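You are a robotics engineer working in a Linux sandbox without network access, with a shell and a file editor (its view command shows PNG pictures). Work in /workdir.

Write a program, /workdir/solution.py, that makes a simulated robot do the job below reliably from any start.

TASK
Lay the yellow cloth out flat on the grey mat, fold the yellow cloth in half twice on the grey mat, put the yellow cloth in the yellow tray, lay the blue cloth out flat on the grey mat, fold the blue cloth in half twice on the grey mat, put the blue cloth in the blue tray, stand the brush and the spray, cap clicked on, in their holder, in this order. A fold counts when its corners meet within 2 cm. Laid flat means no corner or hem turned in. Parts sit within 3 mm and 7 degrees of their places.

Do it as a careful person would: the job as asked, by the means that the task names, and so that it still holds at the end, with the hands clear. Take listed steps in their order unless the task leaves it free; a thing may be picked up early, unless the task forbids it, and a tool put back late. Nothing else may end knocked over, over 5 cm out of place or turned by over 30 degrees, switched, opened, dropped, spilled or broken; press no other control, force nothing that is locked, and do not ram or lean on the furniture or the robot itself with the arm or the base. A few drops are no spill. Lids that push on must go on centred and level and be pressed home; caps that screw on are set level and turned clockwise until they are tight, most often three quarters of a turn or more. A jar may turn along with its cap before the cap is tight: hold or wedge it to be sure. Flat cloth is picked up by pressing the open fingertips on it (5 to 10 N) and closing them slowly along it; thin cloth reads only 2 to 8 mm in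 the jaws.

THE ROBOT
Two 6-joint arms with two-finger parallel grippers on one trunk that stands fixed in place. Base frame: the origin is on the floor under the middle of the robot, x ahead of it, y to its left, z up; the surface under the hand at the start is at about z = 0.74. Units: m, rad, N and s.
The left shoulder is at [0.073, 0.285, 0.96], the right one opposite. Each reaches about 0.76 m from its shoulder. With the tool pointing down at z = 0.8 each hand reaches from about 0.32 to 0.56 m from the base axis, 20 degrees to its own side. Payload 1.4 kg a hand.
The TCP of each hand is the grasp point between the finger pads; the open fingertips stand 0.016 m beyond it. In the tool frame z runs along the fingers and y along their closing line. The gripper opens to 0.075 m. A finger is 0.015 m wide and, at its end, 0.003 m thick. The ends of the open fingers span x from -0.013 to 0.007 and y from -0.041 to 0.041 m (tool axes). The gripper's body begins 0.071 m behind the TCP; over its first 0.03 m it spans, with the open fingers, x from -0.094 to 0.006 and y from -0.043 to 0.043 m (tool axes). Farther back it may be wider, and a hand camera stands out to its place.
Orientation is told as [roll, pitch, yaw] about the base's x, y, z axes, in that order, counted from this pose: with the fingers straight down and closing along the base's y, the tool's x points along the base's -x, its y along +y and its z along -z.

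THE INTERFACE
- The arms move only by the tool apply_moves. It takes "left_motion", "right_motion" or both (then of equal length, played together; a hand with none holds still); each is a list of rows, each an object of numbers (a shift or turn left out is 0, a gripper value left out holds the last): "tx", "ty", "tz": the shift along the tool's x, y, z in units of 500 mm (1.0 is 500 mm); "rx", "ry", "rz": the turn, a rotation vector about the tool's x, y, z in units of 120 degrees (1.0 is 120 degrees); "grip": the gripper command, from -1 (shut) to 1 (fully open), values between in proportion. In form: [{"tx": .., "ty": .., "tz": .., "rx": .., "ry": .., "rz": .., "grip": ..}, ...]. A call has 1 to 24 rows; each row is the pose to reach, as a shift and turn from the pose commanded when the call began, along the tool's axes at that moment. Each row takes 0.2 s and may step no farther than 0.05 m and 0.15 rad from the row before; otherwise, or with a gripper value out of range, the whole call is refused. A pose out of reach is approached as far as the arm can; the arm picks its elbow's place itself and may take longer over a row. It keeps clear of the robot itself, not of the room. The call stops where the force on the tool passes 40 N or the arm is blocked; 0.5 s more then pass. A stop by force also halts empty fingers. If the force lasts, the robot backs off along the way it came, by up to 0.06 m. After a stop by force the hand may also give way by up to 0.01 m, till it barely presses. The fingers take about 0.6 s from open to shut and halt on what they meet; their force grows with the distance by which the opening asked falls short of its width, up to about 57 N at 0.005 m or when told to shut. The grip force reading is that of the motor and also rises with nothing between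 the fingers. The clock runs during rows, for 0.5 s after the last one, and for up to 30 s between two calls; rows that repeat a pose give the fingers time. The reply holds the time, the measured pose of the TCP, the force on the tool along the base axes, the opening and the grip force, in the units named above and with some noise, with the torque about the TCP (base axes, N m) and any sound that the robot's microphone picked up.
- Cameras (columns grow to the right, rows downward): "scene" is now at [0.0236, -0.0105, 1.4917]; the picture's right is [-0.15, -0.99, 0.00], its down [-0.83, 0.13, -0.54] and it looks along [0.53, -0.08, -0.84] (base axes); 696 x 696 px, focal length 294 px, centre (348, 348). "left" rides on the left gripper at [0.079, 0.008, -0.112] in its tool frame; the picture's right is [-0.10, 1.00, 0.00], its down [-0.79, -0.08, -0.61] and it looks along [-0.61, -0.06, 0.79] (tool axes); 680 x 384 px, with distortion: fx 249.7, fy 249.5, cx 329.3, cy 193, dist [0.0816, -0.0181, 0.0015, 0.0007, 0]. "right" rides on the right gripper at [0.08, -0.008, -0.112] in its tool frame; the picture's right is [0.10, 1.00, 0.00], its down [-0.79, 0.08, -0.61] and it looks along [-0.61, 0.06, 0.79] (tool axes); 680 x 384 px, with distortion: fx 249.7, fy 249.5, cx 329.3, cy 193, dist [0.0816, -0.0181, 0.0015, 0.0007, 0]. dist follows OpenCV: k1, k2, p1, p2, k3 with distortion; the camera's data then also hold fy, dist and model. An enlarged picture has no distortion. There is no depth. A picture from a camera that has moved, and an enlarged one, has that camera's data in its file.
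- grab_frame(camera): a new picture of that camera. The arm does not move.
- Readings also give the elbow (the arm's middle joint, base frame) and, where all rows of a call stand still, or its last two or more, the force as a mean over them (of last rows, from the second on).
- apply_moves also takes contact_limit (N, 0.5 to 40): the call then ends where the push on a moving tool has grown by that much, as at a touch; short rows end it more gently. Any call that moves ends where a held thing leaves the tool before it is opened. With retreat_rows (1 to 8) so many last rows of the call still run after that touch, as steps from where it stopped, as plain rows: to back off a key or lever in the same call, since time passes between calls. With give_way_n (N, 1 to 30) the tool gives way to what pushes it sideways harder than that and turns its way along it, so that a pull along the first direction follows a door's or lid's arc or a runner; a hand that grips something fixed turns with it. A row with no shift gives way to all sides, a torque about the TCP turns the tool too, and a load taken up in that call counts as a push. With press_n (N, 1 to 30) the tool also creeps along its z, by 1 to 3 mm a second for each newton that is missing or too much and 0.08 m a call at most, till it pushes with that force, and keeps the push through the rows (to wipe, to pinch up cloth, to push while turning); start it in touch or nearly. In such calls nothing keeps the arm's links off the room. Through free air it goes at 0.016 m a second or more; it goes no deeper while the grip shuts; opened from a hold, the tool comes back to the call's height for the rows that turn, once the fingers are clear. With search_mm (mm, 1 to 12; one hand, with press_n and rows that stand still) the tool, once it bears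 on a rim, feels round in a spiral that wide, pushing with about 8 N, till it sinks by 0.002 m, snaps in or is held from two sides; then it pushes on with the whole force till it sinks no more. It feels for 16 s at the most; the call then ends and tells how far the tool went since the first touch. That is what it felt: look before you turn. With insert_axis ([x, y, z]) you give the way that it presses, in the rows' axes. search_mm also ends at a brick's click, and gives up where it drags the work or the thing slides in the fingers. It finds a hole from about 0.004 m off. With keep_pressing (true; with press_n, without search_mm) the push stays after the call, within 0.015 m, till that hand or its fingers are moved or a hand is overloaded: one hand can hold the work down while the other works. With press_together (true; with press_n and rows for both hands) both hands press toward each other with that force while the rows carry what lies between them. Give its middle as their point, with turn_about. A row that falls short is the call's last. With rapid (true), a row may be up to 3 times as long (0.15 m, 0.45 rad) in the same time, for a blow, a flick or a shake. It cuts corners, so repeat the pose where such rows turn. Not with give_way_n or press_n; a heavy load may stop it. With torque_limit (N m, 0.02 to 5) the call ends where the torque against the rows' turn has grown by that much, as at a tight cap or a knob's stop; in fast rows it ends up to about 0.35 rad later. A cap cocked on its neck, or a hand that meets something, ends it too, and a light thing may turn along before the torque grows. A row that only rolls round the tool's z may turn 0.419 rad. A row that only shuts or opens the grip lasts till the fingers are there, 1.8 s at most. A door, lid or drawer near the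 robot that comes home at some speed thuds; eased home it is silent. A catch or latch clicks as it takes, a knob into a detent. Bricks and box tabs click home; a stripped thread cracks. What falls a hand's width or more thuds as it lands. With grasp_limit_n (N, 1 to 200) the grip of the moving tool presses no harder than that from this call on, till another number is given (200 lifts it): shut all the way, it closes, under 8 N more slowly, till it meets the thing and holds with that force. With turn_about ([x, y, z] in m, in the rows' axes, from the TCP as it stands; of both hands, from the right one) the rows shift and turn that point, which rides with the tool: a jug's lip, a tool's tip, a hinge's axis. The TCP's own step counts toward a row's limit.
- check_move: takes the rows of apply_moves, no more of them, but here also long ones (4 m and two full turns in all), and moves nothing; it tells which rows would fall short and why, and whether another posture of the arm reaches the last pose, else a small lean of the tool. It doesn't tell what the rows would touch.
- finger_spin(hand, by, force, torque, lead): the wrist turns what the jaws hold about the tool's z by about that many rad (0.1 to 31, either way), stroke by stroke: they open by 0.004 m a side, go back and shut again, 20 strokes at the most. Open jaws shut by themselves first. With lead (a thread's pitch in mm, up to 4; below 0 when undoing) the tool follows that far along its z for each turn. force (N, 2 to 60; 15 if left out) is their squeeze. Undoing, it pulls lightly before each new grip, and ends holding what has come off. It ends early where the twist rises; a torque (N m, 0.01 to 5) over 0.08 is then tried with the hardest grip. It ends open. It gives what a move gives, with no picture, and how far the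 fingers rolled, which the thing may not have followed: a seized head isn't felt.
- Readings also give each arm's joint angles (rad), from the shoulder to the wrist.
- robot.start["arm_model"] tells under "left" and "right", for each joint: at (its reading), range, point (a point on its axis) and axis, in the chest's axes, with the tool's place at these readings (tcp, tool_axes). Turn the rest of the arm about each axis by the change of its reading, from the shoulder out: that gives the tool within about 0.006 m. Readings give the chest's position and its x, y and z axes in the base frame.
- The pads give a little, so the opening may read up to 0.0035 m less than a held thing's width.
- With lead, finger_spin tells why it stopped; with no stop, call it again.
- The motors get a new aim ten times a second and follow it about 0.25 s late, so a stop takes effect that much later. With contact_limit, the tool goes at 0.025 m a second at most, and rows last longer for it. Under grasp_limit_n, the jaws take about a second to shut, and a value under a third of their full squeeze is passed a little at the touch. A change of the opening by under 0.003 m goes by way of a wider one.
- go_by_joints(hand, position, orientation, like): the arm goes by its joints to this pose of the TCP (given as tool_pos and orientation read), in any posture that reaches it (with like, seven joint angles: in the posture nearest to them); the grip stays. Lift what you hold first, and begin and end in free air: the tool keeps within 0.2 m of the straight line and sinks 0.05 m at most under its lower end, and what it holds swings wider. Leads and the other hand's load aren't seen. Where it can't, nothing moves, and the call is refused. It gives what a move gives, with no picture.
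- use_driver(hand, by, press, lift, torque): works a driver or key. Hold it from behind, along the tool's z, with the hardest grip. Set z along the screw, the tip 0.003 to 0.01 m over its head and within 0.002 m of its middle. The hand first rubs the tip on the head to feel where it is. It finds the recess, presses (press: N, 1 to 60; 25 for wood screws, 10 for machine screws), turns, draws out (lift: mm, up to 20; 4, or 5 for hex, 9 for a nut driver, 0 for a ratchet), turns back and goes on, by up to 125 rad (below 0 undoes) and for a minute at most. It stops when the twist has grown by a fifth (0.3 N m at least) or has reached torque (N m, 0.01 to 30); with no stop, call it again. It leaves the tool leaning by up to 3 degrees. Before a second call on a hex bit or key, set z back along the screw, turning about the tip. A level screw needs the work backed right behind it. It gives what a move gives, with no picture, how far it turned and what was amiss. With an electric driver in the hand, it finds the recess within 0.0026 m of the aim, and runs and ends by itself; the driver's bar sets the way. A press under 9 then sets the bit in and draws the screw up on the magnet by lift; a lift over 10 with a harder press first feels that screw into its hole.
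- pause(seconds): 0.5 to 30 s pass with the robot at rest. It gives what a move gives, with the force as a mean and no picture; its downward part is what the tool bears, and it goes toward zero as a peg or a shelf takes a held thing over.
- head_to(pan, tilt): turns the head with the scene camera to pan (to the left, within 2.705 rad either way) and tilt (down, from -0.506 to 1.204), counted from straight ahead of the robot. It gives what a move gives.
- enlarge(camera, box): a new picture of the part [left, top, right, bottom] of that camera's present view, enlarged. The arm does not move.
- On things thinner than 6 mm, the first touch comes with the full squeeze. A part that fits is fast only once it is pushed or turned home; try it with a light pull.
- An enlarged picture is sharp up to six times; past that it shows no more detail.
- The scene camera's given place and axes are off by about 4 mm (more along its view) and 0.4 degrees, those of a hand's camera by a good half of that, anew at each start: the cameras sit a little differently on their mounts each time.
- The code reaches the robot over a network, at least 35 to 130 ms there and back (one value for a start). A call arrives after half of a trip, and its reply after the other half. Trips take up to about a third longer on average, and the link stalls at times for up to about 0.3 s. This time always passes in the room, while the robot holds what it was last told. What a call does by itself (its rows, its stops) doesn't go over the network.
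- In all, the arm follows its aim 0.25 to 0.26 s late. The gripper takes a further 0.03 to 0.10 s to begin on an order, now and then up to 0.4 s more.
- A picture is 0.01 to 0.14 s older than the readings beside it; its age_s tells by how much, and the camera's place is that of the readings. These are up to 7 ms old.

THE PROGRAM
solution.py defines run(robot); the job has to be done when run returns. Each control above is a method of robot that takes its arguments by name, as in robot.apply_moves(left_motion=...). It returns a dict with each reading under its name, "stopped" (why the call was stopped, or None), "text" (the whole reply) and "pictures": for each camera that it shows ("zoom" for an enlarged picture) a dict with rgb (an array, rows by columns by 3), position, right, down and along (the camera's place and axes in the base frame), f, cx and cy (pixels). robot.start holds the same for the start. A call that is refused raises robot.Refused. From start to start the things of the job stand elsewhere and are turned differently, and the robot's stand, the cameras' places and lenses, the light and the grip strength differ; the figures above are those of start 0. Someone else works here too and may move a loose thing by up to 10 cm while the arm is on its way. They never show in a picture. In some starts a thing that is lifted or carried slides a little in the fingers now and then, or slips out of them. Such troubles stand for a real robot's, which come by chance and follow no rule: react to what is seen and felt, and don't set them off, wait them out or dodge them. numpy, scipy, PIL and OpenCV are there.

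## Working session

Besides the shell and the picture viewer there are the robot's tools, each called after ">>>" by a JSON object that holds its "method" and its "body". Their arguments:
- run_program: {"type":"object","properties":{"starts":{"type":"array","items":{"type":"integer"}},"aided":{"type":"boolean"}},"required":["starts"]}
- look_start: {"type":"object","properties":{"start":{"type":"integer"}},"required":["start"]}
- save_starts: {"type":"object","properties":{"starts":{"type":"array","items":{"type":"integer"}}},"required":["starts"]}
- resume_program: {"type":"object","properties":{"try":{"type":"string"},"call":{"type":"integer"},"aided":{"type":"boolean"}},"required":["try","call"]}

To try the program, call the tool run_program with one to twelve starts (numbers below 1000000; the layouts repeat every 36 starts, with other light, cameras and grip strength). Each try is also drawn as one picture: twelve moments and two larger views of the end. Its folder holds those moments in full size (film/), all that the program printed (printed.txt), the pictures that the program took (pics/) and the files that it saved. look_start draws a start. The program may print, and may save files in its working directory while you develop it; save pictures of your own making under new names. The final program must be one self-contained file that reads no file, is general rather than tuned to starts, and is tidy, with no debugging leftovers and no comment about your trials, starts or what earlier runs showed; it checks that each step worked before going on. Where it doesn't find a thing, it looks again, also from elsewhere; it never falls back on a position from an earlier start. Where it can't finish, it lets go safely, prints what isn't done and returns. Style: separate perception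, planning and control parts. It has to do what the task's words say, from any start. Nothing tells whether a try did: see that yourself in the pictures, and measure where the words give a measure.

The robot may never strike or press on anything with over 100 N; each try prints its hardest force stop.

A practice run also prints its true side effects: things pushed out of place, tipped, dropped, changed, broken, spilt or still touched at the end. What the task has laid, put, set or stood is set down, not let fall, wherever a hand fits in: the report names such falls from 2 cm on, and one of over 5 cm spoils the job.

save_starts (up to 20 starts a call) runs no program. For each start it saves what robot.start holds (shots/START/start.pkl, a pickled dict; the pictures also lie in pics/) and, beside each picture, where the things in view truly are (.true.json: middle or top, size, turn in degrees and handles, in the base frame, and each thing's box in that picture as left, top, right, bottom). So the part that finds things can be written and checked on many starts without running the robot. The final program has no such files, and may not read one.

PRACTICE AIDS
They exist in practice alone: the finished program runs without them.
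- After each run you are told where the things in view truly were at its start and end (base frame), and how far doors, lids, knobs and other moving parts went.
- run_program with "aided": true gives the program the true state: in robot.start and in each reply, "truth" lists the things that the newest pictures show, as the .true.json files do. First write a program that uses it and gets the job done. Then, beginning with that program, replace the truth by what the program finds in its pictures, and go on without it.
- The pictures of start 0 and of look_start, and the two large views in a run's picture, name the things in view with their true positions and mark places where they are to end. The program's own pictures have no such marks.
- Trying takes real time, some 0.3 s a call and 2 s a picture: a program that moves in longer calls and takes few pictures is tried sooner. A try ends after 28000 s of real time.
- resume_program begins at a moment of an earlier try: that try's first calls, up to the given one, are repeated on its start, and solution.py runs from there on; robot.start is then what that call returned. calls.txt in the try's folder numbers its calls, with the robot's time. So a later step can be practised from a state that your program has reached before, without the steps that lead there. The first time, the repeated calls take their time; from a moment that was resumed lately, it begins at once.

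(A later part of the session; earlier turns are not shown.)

```bash
cd /workdir && cat src/80_clothjob.py && cat dev/e26.py dev/e25.py dev/e24.py
```

```text
# ----------------------------------------------------------------------------
# The job: one cloth
# ----------------------------------------------------------------------------

LOOSE, FLAT, HALVED, QUARTERED, STOWED = range(5)


class ClothJob:
    """Lays one cloth flat, folds it twice and puts it into its tray, looking at it after every action."""

    ACTIONS = 60
    STATES = ("is not laid flat", "is not folded", "is folded only once", "is not in its tray")
    GOOD_HEM, POOR_HEM = 0.4, -0.6
    BLUNT, TIP = 0.009, 0.025  # the most that is missing of a corner that arches, and of one whose tip alone is turned in
    MOST_TURNS = 3

    def __init__(self, motion, cameras, room, colour, side):
        self.cameras, self.room, self.colour, self.side, self.trays = cameras, room, colour, side, room.trays
        self.hands = ClothHands(motion, cameras, room, colour, self.undisturbed)
        self.overview = self.tray = self.cloth = self.quad = None
        self.empty = None  # a picture of the tray from before the cloth was put into it
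        self.state = LOOSE
        self.spine = self.crease = None  # the directions in which the first and the second fold lie
        self.held = np.zeros(2)  # the direction of the edge last held, the longer the less it is worth holding again
        self.layings = []  # the ways in which the cloth has been laid down since it was last spread
        self.tried = Counter()  # remedies since it was last laid down
        self.fresh, self.drawn_corners = True, []
        self.free_hem = None  # the direction of the hem to hang it by, when it has been turned over or folded badly
        self.turns, self.smoothings = 0, 0  # how often it has been turned over, and hung from lying spread since
        self.last = "heap"  #DEV

    def survey(self):
        return self.cameras.scene(self.room.mat.place([[-0.22, -0.2 * self.side], [0.26, 0.45 * self.side]]))

    def find_tray(self):
        self.overview = self.survey()
        if not (self.tray and tray_is_at(self.overview, self.colour, self.tray)):
            self.tray = find_tray(self.overview, self.colour) or self.cameras.glance(lambda view: find_tray(view, self.colour))
            if not self.tray:
                raise Failed(f"the {self.colour} tray was not found")
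            self.room.things[self.colour + " tray"] = rim_balls(self.tray)
            self.trays[self.colour], self.empty = self.tray, None
            DBG(' TRAY', self.colour, self.room.mat.offset(self.tray.middle).round(3), np.degrees(self.tray.yaw).round())

    def tray_view(self):
        return self.cameras.scene(self.tray.middle, TRAY_HALF + 0.02)

    def look(self):
        self.find_tray()
        cloth = find_cloth(self.overview, self.colour, self.tray)
        if cloth is None and self.state != QUARTERED:
            cloth = self.cameras.glance(lambda view: find_cloth(view, self.colour, self.tray))
        if cloth:
            cloth = find_cloth(self.cameras.scene(cloth.outline[::10], 0.02, 0.02), self.colour, self.tray) or cloth
        elif self.empty:
            cloth = find_stowed_cloth(self.empty, self.tray_view(), self.colour)
        self.cloth, self.quad = cloth, cloth and Quad(cloth)
        SEEN(self, self.last)  #DEV

    def undisturbed(self):
        now = self.survey()
        if has_moved(self.overview, now, self.colour): DBG(' DISTURBED'); SAVE('before', self.overview); SAVE('moved', now)  #DEV
        return not has_moved(self.overview, now, self.colour)

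    def assess(self):
        """How far the job has got: a step on from before, as far as before, or back at the start."""
        cloth, quad, half = self.cloth, self.quad, CLOTH_SIDE / 2
        if self.state == QUARTERED and (cloth is None or is_stowed(cloth, self.tray)):
            return STOWED
        if cloth is None:
            raise Failed(f"the {self.colour} cloth was not found")
        if self.state >= HALVED and self.crease is not None and is_folded(quad, self.crease, half, half):
            return QUARTERED
        if self.state >= FLAT and self.spine is not None and is_folded(quad, self.spine, CLOTH_SIDE, half):
            return HALVED
        return FLAT if self.is_flat() and overhang(self.room.mat, cloth.outline) < 0.002 else LOOSE

    def corner_key(self, k):
        return tuple(self.quad.corners[k] > self.quad.middle)

    def bad_corners(self):
        """The corners that may be turned in, the worst first. One that stays a little blunt when wiped only arches."""
        gaps, blunt = self.quad.corner_gaps, self.BLUNT * (1 if self.turns < self.MOST_TURNS else 2)
        return [k for k in np.argsort(-gaps) if not self.cloth.tip(self.quad.corners[k])
                and not (gaps[k] < blunt and self.tried[plan_corner_wipe, self.corner_key(k)])]

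    def is_flat(self):
        return has_full_size(self.cloth, self.quad) and not self.bad_corners()

    def remedy(self, key, most, planner, action, *arguments):
        """Plan and do something that leaves the cloth lying, at most so many times. Returns whether it was tried."""
        plan = self.tried[planner, key] < most and self.room.plan(planner, self.cloth, self.quad, *arguments)
        if plan:
            self.last = planner.__name__[5:]  #DEV
            self.tried[planner, key] += 1
            action(plan)
        return bool(plan)

    def shift(self):
        return self.remedy(None, 4, plan_shift, self.hands.slide)

    def stretch(self):
        """Draw a pleat out, as long as that makes the cloth larger."""
        return self.remedy(round(self.cloth.area / 0.002), 1, plan_stretch, self.hands.slide)

    def mend_corner(self, k):
        """Pull a rumpled corner out, or wipe a tip open that is turned up; pull too where there is no way to wipe."""
        key = self.corner_key(k)
        pull, wipe = (key, 1, plan_corner_pull, self.hands.slide, k), (key, 1, plan_corner_wipe, self.hands.wipe, k)
        if self.quad.corner_gaps[k] > self.TIP and self.remedy(*pull) or self.remedy(*wipe):
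            return True
        self.tried[plan_corner_wipe, key] += 1
        return self.tried[plan_corner_wipe, key] == 1 and self.remedy(*pull)

    def mend_corners(self, corners):
        return any(map(self.mend_corner, corners))

    def turn_over(self):
        """Lay the cloth on its other face, where a tip that is turned under can be wiped. Returns whether that is due."""
        bad = self.bad_corners()
        if not bad or self.tried["missed"] > 1 or self.smoothings < 2 and self.quad.corner_gaps[bad[0]] > self.TIP:
            return False
        plans = (plan_hang(self.room, self.cloth, self.quad.hem((bad[0] + k) % 4, self.cloth), True) for k in (1, 2))
        _, plan = min(filter(None, plans), key=lambda option: option[0], default=(None, None))
        if plan and self.lay(plan, "turn"):
            self.free_hem, self.turns, self.smoothings = -plan.onward, self.turns + 1, 0
        return bool(plan)

    def lay(self, plan, how, held=(0.0, 0.0)):
        """Whether the hands have hung the cloth and laid it down by this plan."""
        done = self.hands.hang(plan)
        if done:
            self.laid(how, held)
        else:
            self.tried["missed"] += 1
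        return done

    def laid(self, how, held=(0.0, 0.0)):
        self.last = how  #DEV
        self.fresh, self.free_hem = False, None
        self.layings.append(how)
        self.held = np.asarray(held)
        self.tried.clear()

    def hang(self, least, hems=None):
        """Hang the cloth by its likeliest hem, rather another than the last times. Returns whether one is good enough."""
        def repeats(hem):
            return max(0.0, norm(self.held) + 2 * self.held @ left_of(unit(hem.ends[0] - hem.ends[1]))) / 3

        best = None
        hems = hems or self.cloth.hems() + [self.quad.hem(k, self.cloth) for k in range(4) if self.cloth.area > SPREAD_AREA]
        for score, hem in sorted(((hem.score - 0.6 * repeats(hem), hem) for hem in hems), key=lambda pair: -pair[0])[:6]:
            if score < least or self.tried["missed"] > 2 or best and -3 * score > best[0]:
                break
            cost, plan = plan_hang(self.room, self.cloth, hem) or (np.inf, None)
            DBG(' hem', hem.ends.round(3).tolist(), round(score, 2), round(cost, 2), plan and (plan.onward[0], plan.ramp))
            if plan and (best is None or cost - 3 * score < best[0]):
                best = cost - 3 * score, plan, hem
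        if best:
            _, plan, hem = best
            if not self.lay(plan, "hang", plan.onward * (min(repeats(hem), 1.0) + 1)):
                self.held = 2 * left_of(unit(hem.ends[0] - hem.ends[1]))
        return bool(best)

    def unhook(self):
        """Lift the cloth off a tray that it lies on, so that it does not tow that along. Returns whether it had to."""
        trays = [tray for tray in self.trays.values() if contact(self.cloth, tray) is not None]
        plan = trays and self.layings[-1:] != ["unhook"] and plan_unhook(self.room, self.cloth, trays[0])
        if plan:
            self.layings.append("unhook")
            self.last = "unhook"  #DEV
            DBG(' unhook', [p.place.round(3) for p in plan.pinches.values()], plan.onward.round(2))
            self.hands.drag(plan, 0.1)
        return bool(plan)

    def span(self):
        """Hang the cloth by two tips that lie far apart. Returns whether there was a way to."""
        pairs = [(norm(a.place - b.place) + 0.04 * (a.square + b.square), (a.place, b.place))
                 for a, b in itertools.combinations(self.cloth.corners, 2) if norm(a.place - b.place) > 0.17]
        plans = (plan_span(self.room, self.cloth, tips) for _, tips in sorted(pairs, key=lambda pair: -pair[0])[:4])
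        plan = next(filter(None, plans), None)
        if plan:
            self.laid("span")
            self.hands.span(plan)
        return bool(plan)

    def drag(self, height):
        """Draw the cloth onto the mat by a corner. Returns whether there was a way to."""
        things = [balls[0, :2] for name, balls in self.room.things.items() if name in (BRUSH.name, SPRAY.name, CAP.name)]
        plan = plan_opening_drag(self.room, self.cloth, things, height, self.drawn_corners[-2:])
        if plan:
            (hand, pinch), = plan.pinches.items()
            DBG(' drag', height, hand, pinch.place.round(3), plan.way[-1][hand].tip.round(3), len(plan.way))
            if self.hands.drag(plan):
                self.laid("drag")
                self.drawn_corners += [pinch.place, plan.way[-1][hand].tip[:2]]
            else:
                self.drawn_corners.append(pinch.place)
        return bool(plan)

    def smooth(self):
        """Do the next thing for a cloth that lies spread. Returns whether there is any."""
        self.layings.clear()
        beyond = overhang(self.room.mat, self.cloth.outline)
        astray = beyond > 0.03 or beyond > 0.002 and abs(skew_of(self.quad, self.room.mat)) > 0.3
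        return (astray and (self.rehang(self.GOOD_HEM) or self.shift())
                or self.quad.lengths.min() < 0.243 and self.stretch()
                or self.quad.lengths.min() < 0.232 and self.smoothings < 3 and self.rehang(self.POOR_HEM)
                or self.mend_corners(self.bad_corners())
                or beyond >= 0.002 and self.is_flat() and self.shift()
                or self.turn_over()
                or self.rehang(self.POOR_HEM))

    def rehang(self, least):
        hung = self.hang(least)
        self.smoothings += hung
        return hung

    def untangle(self):
        """Do the next thing for a cloth that lies in a heap or in several layers. Returns whether there is any."""
        wide = self.cloth.area > SPREAD_AREA
        if not wide and (self.unhook() or (self.fresh or norm(self.cloth.middle - self.room.mat.middle) > 0.17) and self.drag(DRAG_HEIGHT)):
            return True
        hangs = len(list(itertools.takewhile("hang".__eq__, reversed(self.layings))))
        others = [how for how in self.layings if how != "hang"]
        return (self.hang(self.POOR_HEM + 0.5 * hangs - 2.0 * wide - 0.4 * (self.layings[-1:] == ["span"]))
                or others[-1:] != ["span"] and self.span()
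                or self.drag(LIFT_HEIGHT) or self.drag(DRAG_HEIGHT) or self.span() or self.hang(-np.inf))

    def unfold(self):
        """Hang a cloth that has been turned over, or folded badly once, by its free hem. Returns whether it has one."""
        if self.free_hem is None:
            return False
        k = self.quad.facing(self.free_hem)
        return (self.layings[-1:] == ["turn"] and self.mend_corners([j for j in self.bad_corners() if (j - k) % 4 < 2])
                or self.hang(-np.inf, [self.quad.hem(k, self.cloth)]))

    def flatten(self):
        if not (self.unfold() or is_spread(self.cloth, self.quad) and self.smooth() or self.untangle()):
            raise Failed(f"the hands have no way to the {self.colour} cloth")
        self.spine = self.crease = None

    def halve(self):
        plan = self.room.plan(plan_first_fold, self.cloth, self.quad, self.side)
        if not plan:
            return self.flatten()
        DBG(' fold1', np.degrees(heading(plan.onward)).round(), {h: (p.place.round(3).tolist(), round(float(p.lean), 1)) for h, p in plan.pinches.items()})
        if self.hands.fold(plan):
            self.laid("fold", 3 * plan.onward)
            self.last = "fold1"  #DEV
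            self.spine, self.free_hem = plan.onward, -plan.onward

    def quarter(self):
        k = self.quad.facing(self.spine)
        spine, hem = self.quad.midpoints[[k, k - 2]]
        plan = self.room.plan(plan_second_fold, spine, hem, self.tray)
        if not plan:
            return self.flatten()
        DBG(' fold2', np.degrees(heading(plan.onward)).round(), 'spine', spine.round(3), {h: (p.place.round(3).tolist(), round(float(p.lean), 1)) for h, p in plan.pinches.items()})
        if self.hands.fold(plan, "left" if hem[1] > spine[1] else "right"):
            self.laid("fold", 3 * plan.onward)
            self.last = "fold2"  #DEV
            self.spine, self.crease = left_of(plan.onward) * np.sign(spine[1] - hem[1]), plan.onward

    def stow(self):
        k = int(np.argmax(self.quad.corners @ (self.spine + self.crease)))
        inward = self.quad.inward(k)
        corner = self.cloth.outline[(self.cloth.outline @ inward).argmin()]
        plan = self.room.plan(plan_stow, corner, inward, self.tray)
        if not plan:
            return self.flatten()
        self.last = "stowed"  #DEV
        self.empty = self.tray_view()
        SAVE('empty', self.empty)
        self.hands.drag(plan, 0.1, 0.003)

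    def do(self):
        for _ in range(self.ACTIONS):
            self.look()
            self.state = self.assess()
            DBG('STATE', self.state)
            if self.state == STOWED:
                return
            DEV_HOOK(self)  #DEV
            (self.flatten, self.halve, self.quarter, self.stow)[self.state]()
        raise Failed(f"the {self.colour} cloth {self.STATES[self.state]}")
def fold(self, plan, hem_hand=None):
    P = plan.pinches; sh = 'left' if hem_hand == 'right' else 'right'; m = self.motion
    if not self.reach(P): return False
    ims = []
    self.PINCHING = V['fs']; self.pinch({sh: P[sh]})
    ims.append(ZOOM(self, hem_hand, 'spine closed', (170, 20, 510, 212)))
    m.move({sh: [P[sh].pose(V['lift']).moved(np.r_[V['in'] * along(P[sh].yaw), 0])]}, speed=0.1, persist=True)
    ims.append(ZOOM(self, hem_hand, 'spine lifted', (170, 20, 510, 212)))
    self.PINCHING = V['fh']; self.pinch({hem_hand: P[hem_hand]})
    ims.append(ZOOM(self, hem_hand, 'closed', (170, 20, 510, 212)))
    self.carry([{h: p.pose(0.045) for h, p in P.items()}], 0.11)
    ims.append(ZOOM(self, hem_hand, 'lifted', (170, 20, 510, 212)))
    SHEET('steps', ims, 2)
    *down, clear, beyond = plan.way
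    self.carry(down[1:], 0.11); self.let_go(down[-1], 0.018); self.carry([clear], 0.06)
    m.settle(clear, reach=0.003, turn=0.05, tries=1); self.carry([beyond], 0.06)
    self.park(P, 0.05); return True
ClothHands.fold = fold
SPINE = {12: 60}
def CORNER(job):
    """look from above and a low close look at the open corner"""
    H = job.hands; q = job.quad; k = int(np.argmin(q.corners @ (job.spine + job.crease))); p = q.corners[k]; h = 'right' if job.side > 0 else 'left'
    for yaw in (heading(q.inward(k)), heading(q.inward(k)) - 0.4 * job.side):
        hold = reachable_hold(job.room, h, at(p + 0.015 * q.inward(k), 0.05), yaw, 0.45 * along(yaw))
        if hold and H.approach({h: hold.pose()}, {h: 0.07}):
            SAVE('corner', ZOOM(H, h, 'corner', (150, 0, 530, 215), (760, 430))); break
def DEV_HOOK(job): pass
def run(robot):
    try:
        no = int(_os.getcwd().split('start')[-1].split('_')[0])
        m, c, room = RESUMED(robot)
        job = ClothJob(m, c, room, 'yellow', 1); job.look(); job.spine = along(np.radians(SPINE[no])); job.state = HALVED
        pass
        job.quarter(); job.look(); CORNER(job)
    except Exception:
        import traceback; DBG(traceback.format_exc())
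LIMIT = 520
LANES = {5: ('blue items', None, 0.042), 35: ('blue items', None, 0.056), 18: ('items yellow blue', None, 0.042), 21: ('items yellow blue', None, 0.056),
         32: ('items blue yellow', None, 0.042), 16: ('items yellow blue', None, 0.056), 11: ('items blue yellow', None, 0.056), 28: ('items yellow blue', None, 0.042),
         2: ('items yellow', 'brush', 0.056), 13: ('items yellow', 'spray', 0.042), 27: ('items yellow', 'cap', 0.042), 31: ('items yellow', 'brush', 0.056)}
_LIM = [LIMIT]
def DEV_HOOK(job):
    t = job.hands.motion.reply['time_s']; L = _LIM[0]
    if job.state == LOOSE and t > L - 110 and job.cloth.area > 0.058 and job.last[:4] != 'fold': job.state = FLAT; DBG('FORCED flat')
    if t > L - 40 * (job.state == LOOSE): raise Failed('time')
    PHOTOS['keep'] = {LOOSE: (), FLAT: (), HALVED: ('closed', 'down'), QUARTERED: ()}[job.state]
def KNOCK(job, kind):
    body, = job.find(kind); H = job.hand
    plan = plan_transfer(job.room, body, Seat(body.foot.copy(), 0.0, 0.03)); held = H.take(body, plan)
    if held:
        p = H.pose(); H.move(p.moved(0.015 * UP), Pose(p.p + [-0.02, 0, 0.015], p.R @ rot([0, 0.75, 0])), speed=0.1); H.motion.grip({ITEM_HAND: 0.06}); H.motion.call('pause', seconds=1.0)
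    H.park([ITEM_HAND], 0.07); DBG('KNOCKED', kind.name, NOW(H.motion))
def run(robot):
    global DOUBLE_OPENING
    try:
        no = int(_os.getcwd().split('start')[-1].split('_')[0]); order, knock, DOUBLE_OPENING = LANES[no]
        m, c, room = RESUMED(robot); DBG(LANES[no]); PHOTOS['after'] = True
        jobs = {cc: ClothJob(m, c, room, cc, s) for cc, s in (('yellow', 1), ('blue', -1))}
        for j in jobs.values(): j.find_tray()
        items = ItemJob(m, c, room); items.ATTEMPTS = 3
        for what in order.split():
            _LIM[0] = LIMIT - 150 * (what != 'items' and order.endswith('items'))
            try:
                if what == 'items':
                    if knock: KNOCK(items, {k.name: k for k in (BRUSH, SPRAY, CAP)}[knock])
                    for step in (lambda: items.stand_in_holder(BRUSH), items.put_cap_on, lambda: items.stand_in_holder(SPRAY)):
                        try: step(); DBG('STEP OK', NOW(m))
                        except Failed as e: DBG('FAILED', e)
                elif m.reply['time_s'] < LIMIT - 130:
                    items.look(); jobs[what].do(); DBG('DONE', what, NOW(m))
            except Failed as e: DBG('FAILED', e)
            except Exception:
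                import traceback; DBG(traceback.format_exc()); Hands(m, c, room).stand_down()
    except Exception:
        import traceback; DBG(traceback.format_exc())
```

```bash
cd /workdir && cat src/45_clothplan.py
```

```text
# ----------------------------------------------------------------------------
# Planning: spreading, folding and stowing a cloth
# ----------------------------------------------------------------------------

HEM_INSET = 0.009  # of the outer fingertip from both hems at a corner
DEEP_INSET = 0.024  # the same where a lower layer is to be left lying
TAUT = 0.012  # how much farther apart than the hem is long the soft arms are told to go
DRAG_HEIGHT, LIFT_HEIGHT, UNHOOK_HEIGHT, STOW_HEIGHT = 0.055, 0.27, 0.14, 0.05
UNHOOK_LENGTH = 0.16
WIPE_HEIGHT = 0.0045  # of the wiping finger at the end of its stroke
STOW_ROLL = 0.03  # lowers the finger that slides along the mat
STOW_BEND = 0.27  # of the way into the tray from its diagonal, by which the trailing cloth lags
FOLD_INSET = 0.014  # of a fold's pinch from the edge
SECOND_INSETS = (0.015, 0.012)  # the same at the spine and at the hems of the once-folded cloth
FOLD_ANGLES = np.radians([60, 70, 80, 120, 110, 100, 50, 90])  # at which the first fold is laid down, the best first
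RAMPS = (1.0, 0.55)  # shares of the full run-up for a shallow touchdown


@dataclass
class Carry:
    """A pinch by one or both hands, and the way they then go."""
    pinches: dict
    way: list  # poses per hand, step by step
    onward: np.ndarray  # the direction in which the cloth is laid down


@dataclass
class Hang(Carry):
    """A carry with the cloth taut between the hands; its way down is planned once the gap between them is known."""
    yaws: dict
    end: np.ndarray  # where the middle between the hands ends
    length: float  # of the cloth below the hands
    gap: float  # between the hands
    ramp: float  # how much of the run-up for a shallow touchdown there is room for
    flipped: bool = False  # whether the cloth is laid on its other face

    def stations(self, gap):
        """The way down: the tail meets the table at a shallow angle, so that it is drawn out and not tucked under."""
        steps = [(self.length + 0.03 + 0.06 * self.ramp, self.length + 0.035),
                 (self.length + 0.02 + 0.055 * self.ramp, self.length + 0.006),
                 (self.length + 0.005 * self.ramp, self.length - 0.022), (0.075, 0.06)]
        return [(self.end - self.onward * short, height, gap, 0.0) for short, height in steps]


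@dataclass
class Slide:
    """Shut fingertips that press on the cloth and shift it."""
    pinches: dict
    shifts: dict


def pair_way(room, stations, yaws, leans):
    """Both hands' poses along stations of (middle, height, gap, turn), or None."""
    way = []
    for middle, height, gap, turn in stations:
        points = {hand: at(middle + SIDE[hand] * gap / 2 * along(np.pi / 2 + turn), height) for hand in HANDS}
        holds = pair_of_holds(room, points, {hand: yaws[hand] + turn for hand in HANDS},
                              {hand: leans[hand] * along(yaws[hand] + turn) for hand in HANDS})
        if holds is None:
            return None
        way.append({hand: hold.pose() for hand, hold in holds.items()})
    halfway = ({hand: a[hand].towards(b[hand], 0.5) for hand in HANDS} for a, b in zip(way, way[1:]))
    return way if all(map(room.apart, halfway)) else None


def rising(start, end, count=3):
    """Stations from one to the other that gain their height and their gap early."""
    return [tuple(a + (min(1.0, 1.5 * share) if k in (1, 2) else share) * (b - a) for k, (a, b) in enumerate(zip(start, end)))
            for share in np.linspace(0, 1, count + 1)]


def station_of(pinches, height):
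    left, right = (pinches[hand].place for hand in HANDS)
    return (left + right) / 2, height, norm(left - right), wrap(heading(left - right) - np.pi / 2)


def flat_places(mat):
    """Where a flat cloth is best laid: on the mat, or else near it."""
    y = np.clip(0.0, mat.middle[1] - 0.012, mat.middle[1] + 0.012)
    return [np.array([mat.middle[0] + x, y]) for x in (-0.005, -0.02, 0.012, -0.035, 0.03, 0.055, -0.06, 0.08)]


def hem_pinches(room, cloth, hem, way, inset):
    """Pinches at the hem's ends, for laying it away from the robot (way 1) or toward it (-1), and their cost; or None."""
    ends, ways = (dict(zip(HANDS, pair[::-int(way)])) for pair in (hem.ends, hem.ways))
    if abs(wrap(heading(ends["left"] - ends["right"]) - np.pi / 2)) > 1.75:
        return None
    options = {}
    for hand in HANDS:
        best, inward = heading(ways[hand]), way * SIDE[hand] * -left_of(ways[hand])
        target = ends[hand] + inset * ways[hand] + (inset + PINCH_OPENING / 2) * inward
        options[hand] = pinch_options(room, hand, cloth, target, best + np.add.outer([0, np.pi], [-0.5, -0.25, 0, 0.25, 0.5]).ravel(),
                                      lambda yaw: 8 * wrap(yaw - best, np.pi) ** 2 + 1.7 * (np.cos(yaw - best) < 0))
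    pair = pair_of_pinches(room, options)
    return pair and (*pair, {hand: wrap(pair[1][hand].yaw - heading(ways[hand]) - SIDE[hand] * np.pi / 2) for hand in HANDS})


def spreading(room, hand, inner, yaw, onward):
    """Ways to open the jaws on the table while the inner finger stays at this place."""
    anchor = -np.sign(left_of(along(yaw)) @ onward)
    end = inner - anchor * PINCH_OPENING / 2 * left_of(along(yaw))
    rows = leaning_pinches(room, hand, [inner - 0.035 * onward, end], yaw, anchor=anchor)
    return [row[-1] for row in rows if abs(row[-1].yaw - yaw) < 1e-6]


def plain_way_down(room, hang, gap):
    """The way down, with this gap, to where the jaws just open; or None."""
    return pair_way(room, hang.stations(gap) + [(hang.end, 0.012, gap, 0.0)], hang.yaws, dict.fromkeys(HANDS, 0.1))


def plan_laying(room, hang, gap):
    """The way down with this gap between the hands, and the pinches (if any) that are undone at its end; or None."""
    if hang.flipped:
        way = plain_way_down(room, hang, gap)
        return way and (way, {})
    spreads = [spreading(room, hand, hang.end + [0, SIDE[hand] * gap / 2], hang.yaws[hand], hang.onward) for hand in HANDS]
    spread = next((dict(zip(HANDS, pair)) for pair in itertools.product(*spreads)
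                   if room.apart({hand: pinch.pose(0, 0) for hand, pinch in zip(HANDS, pair)})), None)
    way = spread and pair_way(room, hang.stations(gap), hang.yaws, {hand: spread[hand].lean for hand in HANDS})
    return way and (way, spread)


def plan_hang(room, cloth, hem, flipped=False):
    """Lift the cloth by the ends of this hem and lay it down on the mat. Returns the cost and the plan, or None."""
    plans, inset = [], HEM_INSET if cloth.area > 0.6 * CLOTH_SIDE ** 2 else DEEP_INSET
    length, gap = CLOTH_SIDE - inset - PINCH_OPENING, min(CLOTH_SIDE, hem.length + 0.04) - 2 * inset
    for way in (1.0, -1.0):
        pair = hem_pinches(room, cloth, hem, -way if flipped else way, inset)
        for ramp, (rank, target) in itertools.product(RAMPS, enumerate(flat_places(room.mat))) if pair else ():
            cost, pinches, yaws = pair
            onward, start = np.array([way, 0.0]), station_of(pinches, 0.04)
            hang = Hang(pinches, [], onward, yaws, target + onward * (length - CLOTH_SIDE / 2), length, gap, ramp, flipped)
            laying = plan_laying(room, hang, gap)
            hang.way = laying and pair_way(room, rising(start, hang.stations(gap + TAUT)[0]), yaws,
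                                           {hand: laying[1][hand].lean if laying[1] else 0.1 for hand in HANDS})
            if hang.way:
                plans.append((cost + 0.1 * rank + 2 * (1 - ramp) + 0.3 * abs(start[3]), hang))
                break
    return min(plans, key=lambda plan: plan[0], default=None)


def plan_span(room, cloth, tips):
    """Lift a tangled cloth by two far tips, draw it taut between them and lay it down; or None."""
    places = sorted((cloth.within(tip, 0.036) for tip in tips), key=lambda place: -place[1])
    options = {}
    for hand, place, other in zip(HANDS, places, places[::-1]):
        turns = (0.0, 0.4, -0.4, 0.8, -0.8, 1.2, -1.2, np.pi)
        options[hand] = sorted(((abs(turn) + 2 * (pinch.lean - 0.1) ** 2, pinch) for turn in turns
                                for pinch, in leaning_pinches(room, hand, [place], heading(other - place) + turn)),
                               key=lambda option: option[0])
    pair = pair_of_pinches(room, options)
    for target, way in itertools.product(flat_places(room.mat), (1.0, -1.0)) if pair else ():
        start, onward = station_of(pair[1], 0.04), np.array([way, 0.0])
        yaws = {hand: pinch.yaw - start[3] for hand, pinch in pair[1].items()}
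        hang = Hang(pair[1], [], onward, yaws, target + 0.06 * onward, 0.175, start[2], 0.5)
        hang.way = plain_way_down(room, hang, hang.gap) and pair_way(room, rising(start, hang.stations(hang.gap)[0]), yaws,
                                                               dict.fromkeys(HANDS, 0.1))
        if hang.way:
            return hang
    return None


def plan_drag(room, hand, cloth, corner, end, height):
    """Draw the cloth by a corner to this place, at first so high; or None."""
    onward, best = unit(end - corner.place), heading(corner.inward) + np.pi / 2
    turn = wrap(heading(onward) - heading(-corner.inward))
    options = pinch_options(room, hand, cloth, corner.place,
                            [best + more + half for more in (-0.6, -0.3, 0, 0.3, 0.6) for half in (0, np.pi)],
                            lambda yaw: 2 * wrap(yaw - best, np.pi) ** 2, NARROW_OPENING)
    for _, pinch in options[:8]:
        route = [(pinch.place, DRAG_HEIGHT, 0.0), (end - 0.02 * onward, DRAG_HEIGHT, turn), (end, 0.012, turn)]
        if height > DRAG_HEIGHT:
            route[1:1] = [(end - onward * (height - 0.04), height, turn), (end - onward * (height - 0.08), height - 0.06, turn)]
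        holds = [reachable_hold(room, hand, at(place, z), pinch.yaw + more) for place, z, more in route]
        if all(holds) and all(room.way_in({hand: pose}) is not None for pose in (pinch.pose(0.04), holds[-1].pose())):
            return Carry({hand: pinch}, [{hand: pose} for pose in (pinch.pose(0.03), *(hold.pose() for hold in holds))], onward)
    return None


def plan_unhook(room, cloth, tray):
    """Lift the cloth straight up beside a tray that it lies on, and set it down nearer to the mat; or None."""
    hand, rim = "left" if tray.middle[1] > room.mat.middle[1] else "right", contact(cloth, tray)
    away = unit(turned(np.sign(tray.offset(rim)) * (abs(tray.offset(rim)) > 0.9 * abs(tray.offset(rim)).max()), tray.yaw))
    onward, bearing = unit(0.5 * away + unit(room.mat.place([-0.06, 0.0]) - rim)), azimuth(room, hand, rim)
    options = pinch_options(room, hand, cloth, rim + 0.025 * away, bearing + np.arange(-1.6, 1.7, 0.4), lambda yaw: 0.2 * abs(yaw - bearing))
    for _, pinch in options[:8]:
        end = pinch.place + UNHOOK_LENGTH * onward
        route = [(pinch.place, UNHOOK_HEIGHT), (end - 0.02 * onward, UNHOOK_HEIGHT), (end, 0.02)]
        holds = [reachable_hold(room, hand, at(place, z), pinch.yaw) for place, z in route]
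        if all(holds) and all(room.way_in({hand: pose}) is not None for pose in (pinch.pose(0.04), holds[-1].pose())):
            return Carry({hand: pinch}, [{hand: hold.pose()} for hold in holds], onward)
    return None


def sweeps(cloth, end, things):
    """Whether the cloth would be drawn over one of these places on its way."""
    hull = cv2.convexHull(np.vstack([cloth.outline[::5], end]).astype(np.float32))
    return any(cv2.pointPolygonTest(hull, (float(x), float(y)), True) > -0.008 for x, y in things)


def plan_opening_drag(room, cloth, things, height, shunned):
    """The drag onto the mat that is likeliest to open the cloth, rather not by a corner at the shunned places; or None."""
    options = []
    for corner in cloth.corners:
        merit = 0.5 * corner.quality + 0.2 * (2.2 - corner.angle) - sum(norm(corner.place - place) < 0.04 for place in shunned)
        for offset in itertools.product(np.arange(-0.12, 0.13, 0.04), repeat=2):
            end = room.mat.place(offset)
            way = unit(end - corner.place)
            if norm(end - corner.place) > 0.08 and corner.angle < 2.3:
                fitness = 1.5 * abs(way[1]) if height > DRAG_HEIGHT else unit(corner.place - cloth.middle) @ way
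                cost = 6 * norm(end - 0.17 * way - room.mat.middle) - fitness - merit
                options.append((cost + sweeps(cloth, end, things), corner, end))
    tried = []
    for _, corner, end in sorted(options, key=lambda option: option[0]):
        for hand in sorted(HANDS, key=lambda hand: -SIDE[hand] * (corner.place[1] + end[1] / 2)):
            base = room.arms[hand].base[:2]
            if max(norm(end - base), norm(corner.place - base) - 0.04) < 0.6 and tried.count((corner.index, hand)) < 4:
                tried.append((corner.index, hand))
                plan = plan_drag(room, hand, cloth, corner, end, height)
                if plan:
                    return plan
    return None


def plan_slide(room, spots, shifts):
    """Both hands' fingertips on these two spots, to go on by these shifts; or None."""
    plans = []
    for order in ((0, 1), (1, 0)):
        if spots[order[0]][1] < spots[order[1]][1] - 0.06:
            continue
        options = {hand: [] for hand in HANDS}
        for (hand, k), turn in itertools.product(zip(HANDS, order), (0, -0.5, 0.5, -1.0, 1.0)):
            yaw = azimuth(room, hand, spots[k]) + turn
            place = spots[k] + 0.004 * along(yaw)
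            options[hand] += [(2 * (pinch.lean - 0.15) ** 2 + 0.2 * abs(turn), pinch) for pinch, _ in
                              leaning_pinches(room, hand, [place, place + shifts[k]], yaw, opening=0.0) if pinch.lean > 0.05]
        pair = pair_of_pinches(room, {hand: sorted(found, key=lambda option: option[0]) for hand, found in options.items()})
        moves = {hand: shifts[k] for hand, k in zip(HANDS, order)}
        if pair and room.apart({hand: pinch.pose().moved(np.r_[moves[hand], 0.0]) for hand, pinch in pair[1].items()}):
            plans.append((pair[0], Slide(pair[1], moves)))
    return min(plans, key=lambda plan: plan[0])[1] if plans else None


def spot_within(cloth, start, way):
    """The first place from start along this way that has room for a fingertip on the cloth."""
    places = start + np.outer(np.arange(-0.01, 0.09, 0.001), way)
    return places[(cloth.grid.look_up(cloth.depth, places) > 0.008).argmax()]


def plan_stretch(room, cloth, quad):
    """Pin one end of the shortest side and pull at the other, nearer to the pleat, to draw that out; or None."""
    k = int(quad.lengths.argmin())
    a, b, beyond_b, beyond_a = np.roll(quad.corners, -k, 0)
    if cloth.pleat_share(a, b) > 0.5:
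        a, b, beyond_a, beyond_b = b, a, beyond_b, beyond_a
    for pulled, pinned in ((0.05, 0.05), (0.05, 0.25), (0.25, 0.25), (0.25, 0.5), (0.5, 0.5), (0.05, 0.6), (0.25, 0.9)):
        start, opposite, pin = a + pulled * (beyond_a - a), b + pulled * (beyond_b - b), b + pinned * (beyond_b - b)
        way, missing = unit(start - opposite), CLOTH_SIDE - norm(start - opposite)
        for back in (0.0, 0.06) if missing > 0.003 else ():
            spots = [spot_within(cloth, start, -way), spot_within(cloth, pin + (0.012 + back) * way, way)]
            plan = plan_slide(room, spots, [(missing + 0.006) * way, np.zeros(2)])
            if plan:
                return plan
    return None


def plan_corner_pull(room, cloth, quad, k):
    """Pin the cloth and pull a rumpled corner out along the diagonal; or None."""
    start, way = quad.corners[k], quad.inward(k)
    pull = -(min(quad.corner_gaps[k], 0.03) + 0.006) * way
    plans = (plan_slide(room, [spot_within(cloth, start, way), start + far * turned(way, angle)], [pull, np.zeros(2)])
             for far, angle in ((0.25, 0.0), (0.18, 0.0), (0.2, 0.45), (0.2, -0.45)))
    return next(filter(None, plans), None)


def plan_corner_wipe(room, cloth, quad, k):
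    """A pinch to open along the diagonal, one finger pinning the cloth and the other wiping a turned-up tip out; or None."""
    inset = max(PINCH_OPENING, 2 * quad.corner_gaps[k] + 0.02)
    options, opening = [], min(inset, 0.07)
    for hand, half, turn in itertools.product(HANDS, (1, -1), (0.0, 0.35, -0.35)):
        way = turned(quad.inward(k), turn)
        pinned = quad.corners[k] + inset * way
        rows = leaning_pinches(room, hand, [pinned, pinned - opening / 2 * way], heading(way) - half * np.pi / 2,
                               opening=opening, anchor=half, roll=-half * WIPE_HEIGHT / opening)
        options += [(abs(wrap(pinch.yaw - azimuth(room, hand, pinned))) + 2 * abs(pinch.lean - 0.1) + 4 * abs(turn), hand, pinch)
                    for _, pinch in rows]
    plans = ({hand: pinch} for _, hand, pinch in sorted(options, key=lambda option: option[0])[:6]
             if room.way_in({hand: pinch.pose(0.04, 0.0)}) is not None)
    return next(plans, None)


def skew_of(quad, mat):
    return wrap(heading(quad.midpoints[0] - quad.midpoints[2]) - mat.yaw, np.pi / 2)


def plan_shift(room, cloth, quad):
    """Draw the spread cloth toward the mat's middle, and square with it, by the two corners that lead; or None."""
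    way = flat_places(room.mat)[0] - quad.middle
    k = quad.facing(way)
    ends = [(quad.corners[j], quad.inward(j)) for j in (k, (k + 1) % 4)]
    for share, inset in itertools.product((1.0, 0.5), (0.0, 0.2)):
        shift, turn = share * unit(way) * min(norm(way), 0.09), -share * np.clip(skew_of(quad, room.mat), -0.3, 0.3)
        spots = [spot_within(cloth, corner + inset * (other - corner), inward) for (corner, inward), (other, _) in zip(ends, ends[::-1])]
        plan = plan_slide(room, spots, [quad.middle + shift + turned(spot - quad.middle, turn) - spot for spot in spots])
        if plan:
            return plan
    return None


def fold_pinches(room, ends, insets):
    """Pinches that close across the line between these ends, so far from each; or None."""
    line = unit(ends[1] - ends[0])
    places = sorted([ends[0] + insets[0] * line, ends[1] - insets[1] * line], key=lambda place: -place[1])
    options = {hand: sorted(((2 * (pinch.lean - 0.15) ** 2, pinch) for pinch, in
                             leaning_pinches(room, hand, [place], heading(other - place), opening=NARROW_OPENING)),
                            key=lambda option: option[0])
               for hand, place, other in zip(HANDS, places, places[::-1])}
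    pair = pair_of_pinches(room, options)
    return pair and pair[1]


def plan_fold(room, pinches, target, onward, ramp):
    """Lift a cloth double by pinches on its middle line and lay it down with its middle at target; or None."""
    start, pleat = station_of(pinches, 0.03), pinches["left"].opening / 2
    gap, turn = start[2] + 0.003, start[3] + wrap(heading(onward) - start[3], np.pi)
    length = CLOTH_SIDE / 2 - pleat
    end = target + onward * (length - CLOTH_SIDE / 4)
    steps = [(length + 0.11 * ramp, length + 0.02), (length + 0.015 + 0.05 * ramp, length + 0.003), (length + 0.02, length - 0.015),
             (length / 2 + 0.03, length / 2), (0.055, 0.03), (0.016, 0.026), (0.0, 0.009),
             (-0.004, 0.013), (-pleat - 0.008, 0.014)]  # the open jaws topple the pleat, clear of the upper layer
    stations = [(end - onward * short, height, gap, turn) for short, height in steps]
    yaws, leans = ({hand: value(pinch) for hand, pinch in pinches.items()}
                   for value in (lambda pinch: pinch.yaw - start[3], lambda pinch: pinch.lean))
    way = (pair_way(room, stations[:1], yaws, leans) and pair_way(room, stations[-1:], yaws, leans)
           and pair_way(room, rising((start[0], length + 0.025, gap, start[3]), stations[0], 2) + stations[1:], yaws, leans))
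    return way and Carry(pinches, [{hand: pinch.pose(0.03) for hand, pinch in pinches.items()}] + way, onward)


def fold_places(mat, onward, length):
    """Places on the mat for the middle of a folded cloth, so long, whose fold leads onward; the best in reach first."""
    free = MAT_HALF - 0.012 - CLOTH_SIDE * abs(onward) / 4 - length * abs(onward[::-1]) / 2
    places = [mat.place(free * share) for share in itertools.product((-1, -0.5, 0, 0.5, 1), repeat=2)]
    return sorted(places, key=lambda place: norm(place - [0.42, 0.0]))


def plan_first_fold(room, cloth, quad, side):
    """Fold the flat cloth and lay it turned so that both hands can take it for the second fold; or None."""
    far_left, near_left, near_right, far_right = np.roll(quad.corners, -quad.facing(np.array([0.0, 1.0])), 0)
    pinches = fold_pinches(room, [cloth.halfway(near_left, far_left), cloth.halfway(near_right, far_right)], [FOLD_INSET] * 2)
    for way, ramp, angle in itertools.product((side, -side), RAMPS, FOLD_ANGLES) if pinches else ():
        onward, places = along(way * angle), []
        for place in fold_places(room.mat, onward, CLOTH_SIDE):
            places += [place] * all(norm(place - other) > 0.017 for other in places)
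        for target in places[:5]:
            plan = plan_fold(room, pinches, target, onward, ramp)
            second = target + np.outer([1, -1], onward) * CLOTH_SIDE / 4
            if plan and all(fold_pinches(room, second + [shift, 0], SECOND_INSETS) for shift in (0.008, -0.008)):
                return plan
    return None


def plan_second_fold(room, spine, hem, tray):
    """Fold the once-folded cloth across, and lay it so that it can be drawn to the tray by its closed corner; or None."""
    pinches = fold_pinches(room, [spine, hem], SECOND_INSETS)
    side, closed = np.sign(tray.middle[1] - room.mat.middle[1]), np.sign(spine[1] - hem[1]) * np.pi / 4
    for ramp, angle in itertools.product(RAMPS, side * np.radians([45, 60, 25, 10, -10]) - closed) if pinches else ():
        outward = along(angle + closed)
        places = fold_places(room.mat, along(angle), CLOTH_SIDE / 2)
        for target in sorted(places, key=lambda place: norm(place - room.mat.place([-0.04, 0.05 * side]))):
            plan = plan_fold(room, pinches, target, along(angle), ramp)
            if plan and plan_stow(room, target + (CLOTH_SIDE / 8 ** 0.5 + 0.008) * outward, -outward, tray):
                return plan
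    return None


def plan_stow(room, corner, inward, tray):
    """Gather the folded cloth's closed corner from outside, and draw it over the rim and along the tray's diagonal; or None."""
    hand = "left" if tray.middle[1] > room.mat.middle[1] else "right"
    diagonal = max((unit(turned(c, tray.yaw)) for c in SQUARE), key=lambda way: way @ unit(tray.middle - corner - 0.1 * inward))
    onward = turned(diagonal, STOW_BEND * np.sign(wrap(heading(diagonal) - heading(tray.middle - corner))))
    held, turn = PINCH_OPENING - 0.008, wrap(heading(onward) - heading(-inward))
    end = tray.middle + diagonal * (CLOTH_SIDE / 8 ** 0.5 - held + 0.008)
    yaws = heading(inward) + np.array([1, -1]) * np.pi / 2
    for yaw in sorted(yaws, key=lambda yaw: abs(wrap(yaw - azimuth(room, hand, corner)))):
        anchor = np.sign(left_of(along(yaw)) @ inward)
        place = corner + (held - PINCH_OPENING / 2) * inward + 0.002 * along(yaw)
        for pinch, in leaning_pinches(room, hand, [place], yaw, anchor=anchor, roll=anchor * STOW_ROLL)[:3]:
            start = pinch.pose(0.03, 0.0).tip[:2]
            route = [(start - 0.015 * inward, STOW_HEIGHT, 0.0), (end - 0.17 * onward, STOW_HEIGHT, turn),
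                     (end - 0.08 * onward, STOW_HEIGHT, turn), (end - 0.015 * onward, 0.034, turn), (end, TRAY_FLOOR + 0.008, turn)]
            if (start - route[1][0]) @ onward > 0:
                del route[1]
            holds = [reachable_hold(room, hand, at(place, z), pinch.yaw + more) for place, z, more in route]
            if all(holds) and room.way_in({hand: pinch.pose(0.04)}) is not None:
                return Carry({hand: pinch}, [{hand: hold.pose()} for hold in holds], onward)
    return None
```

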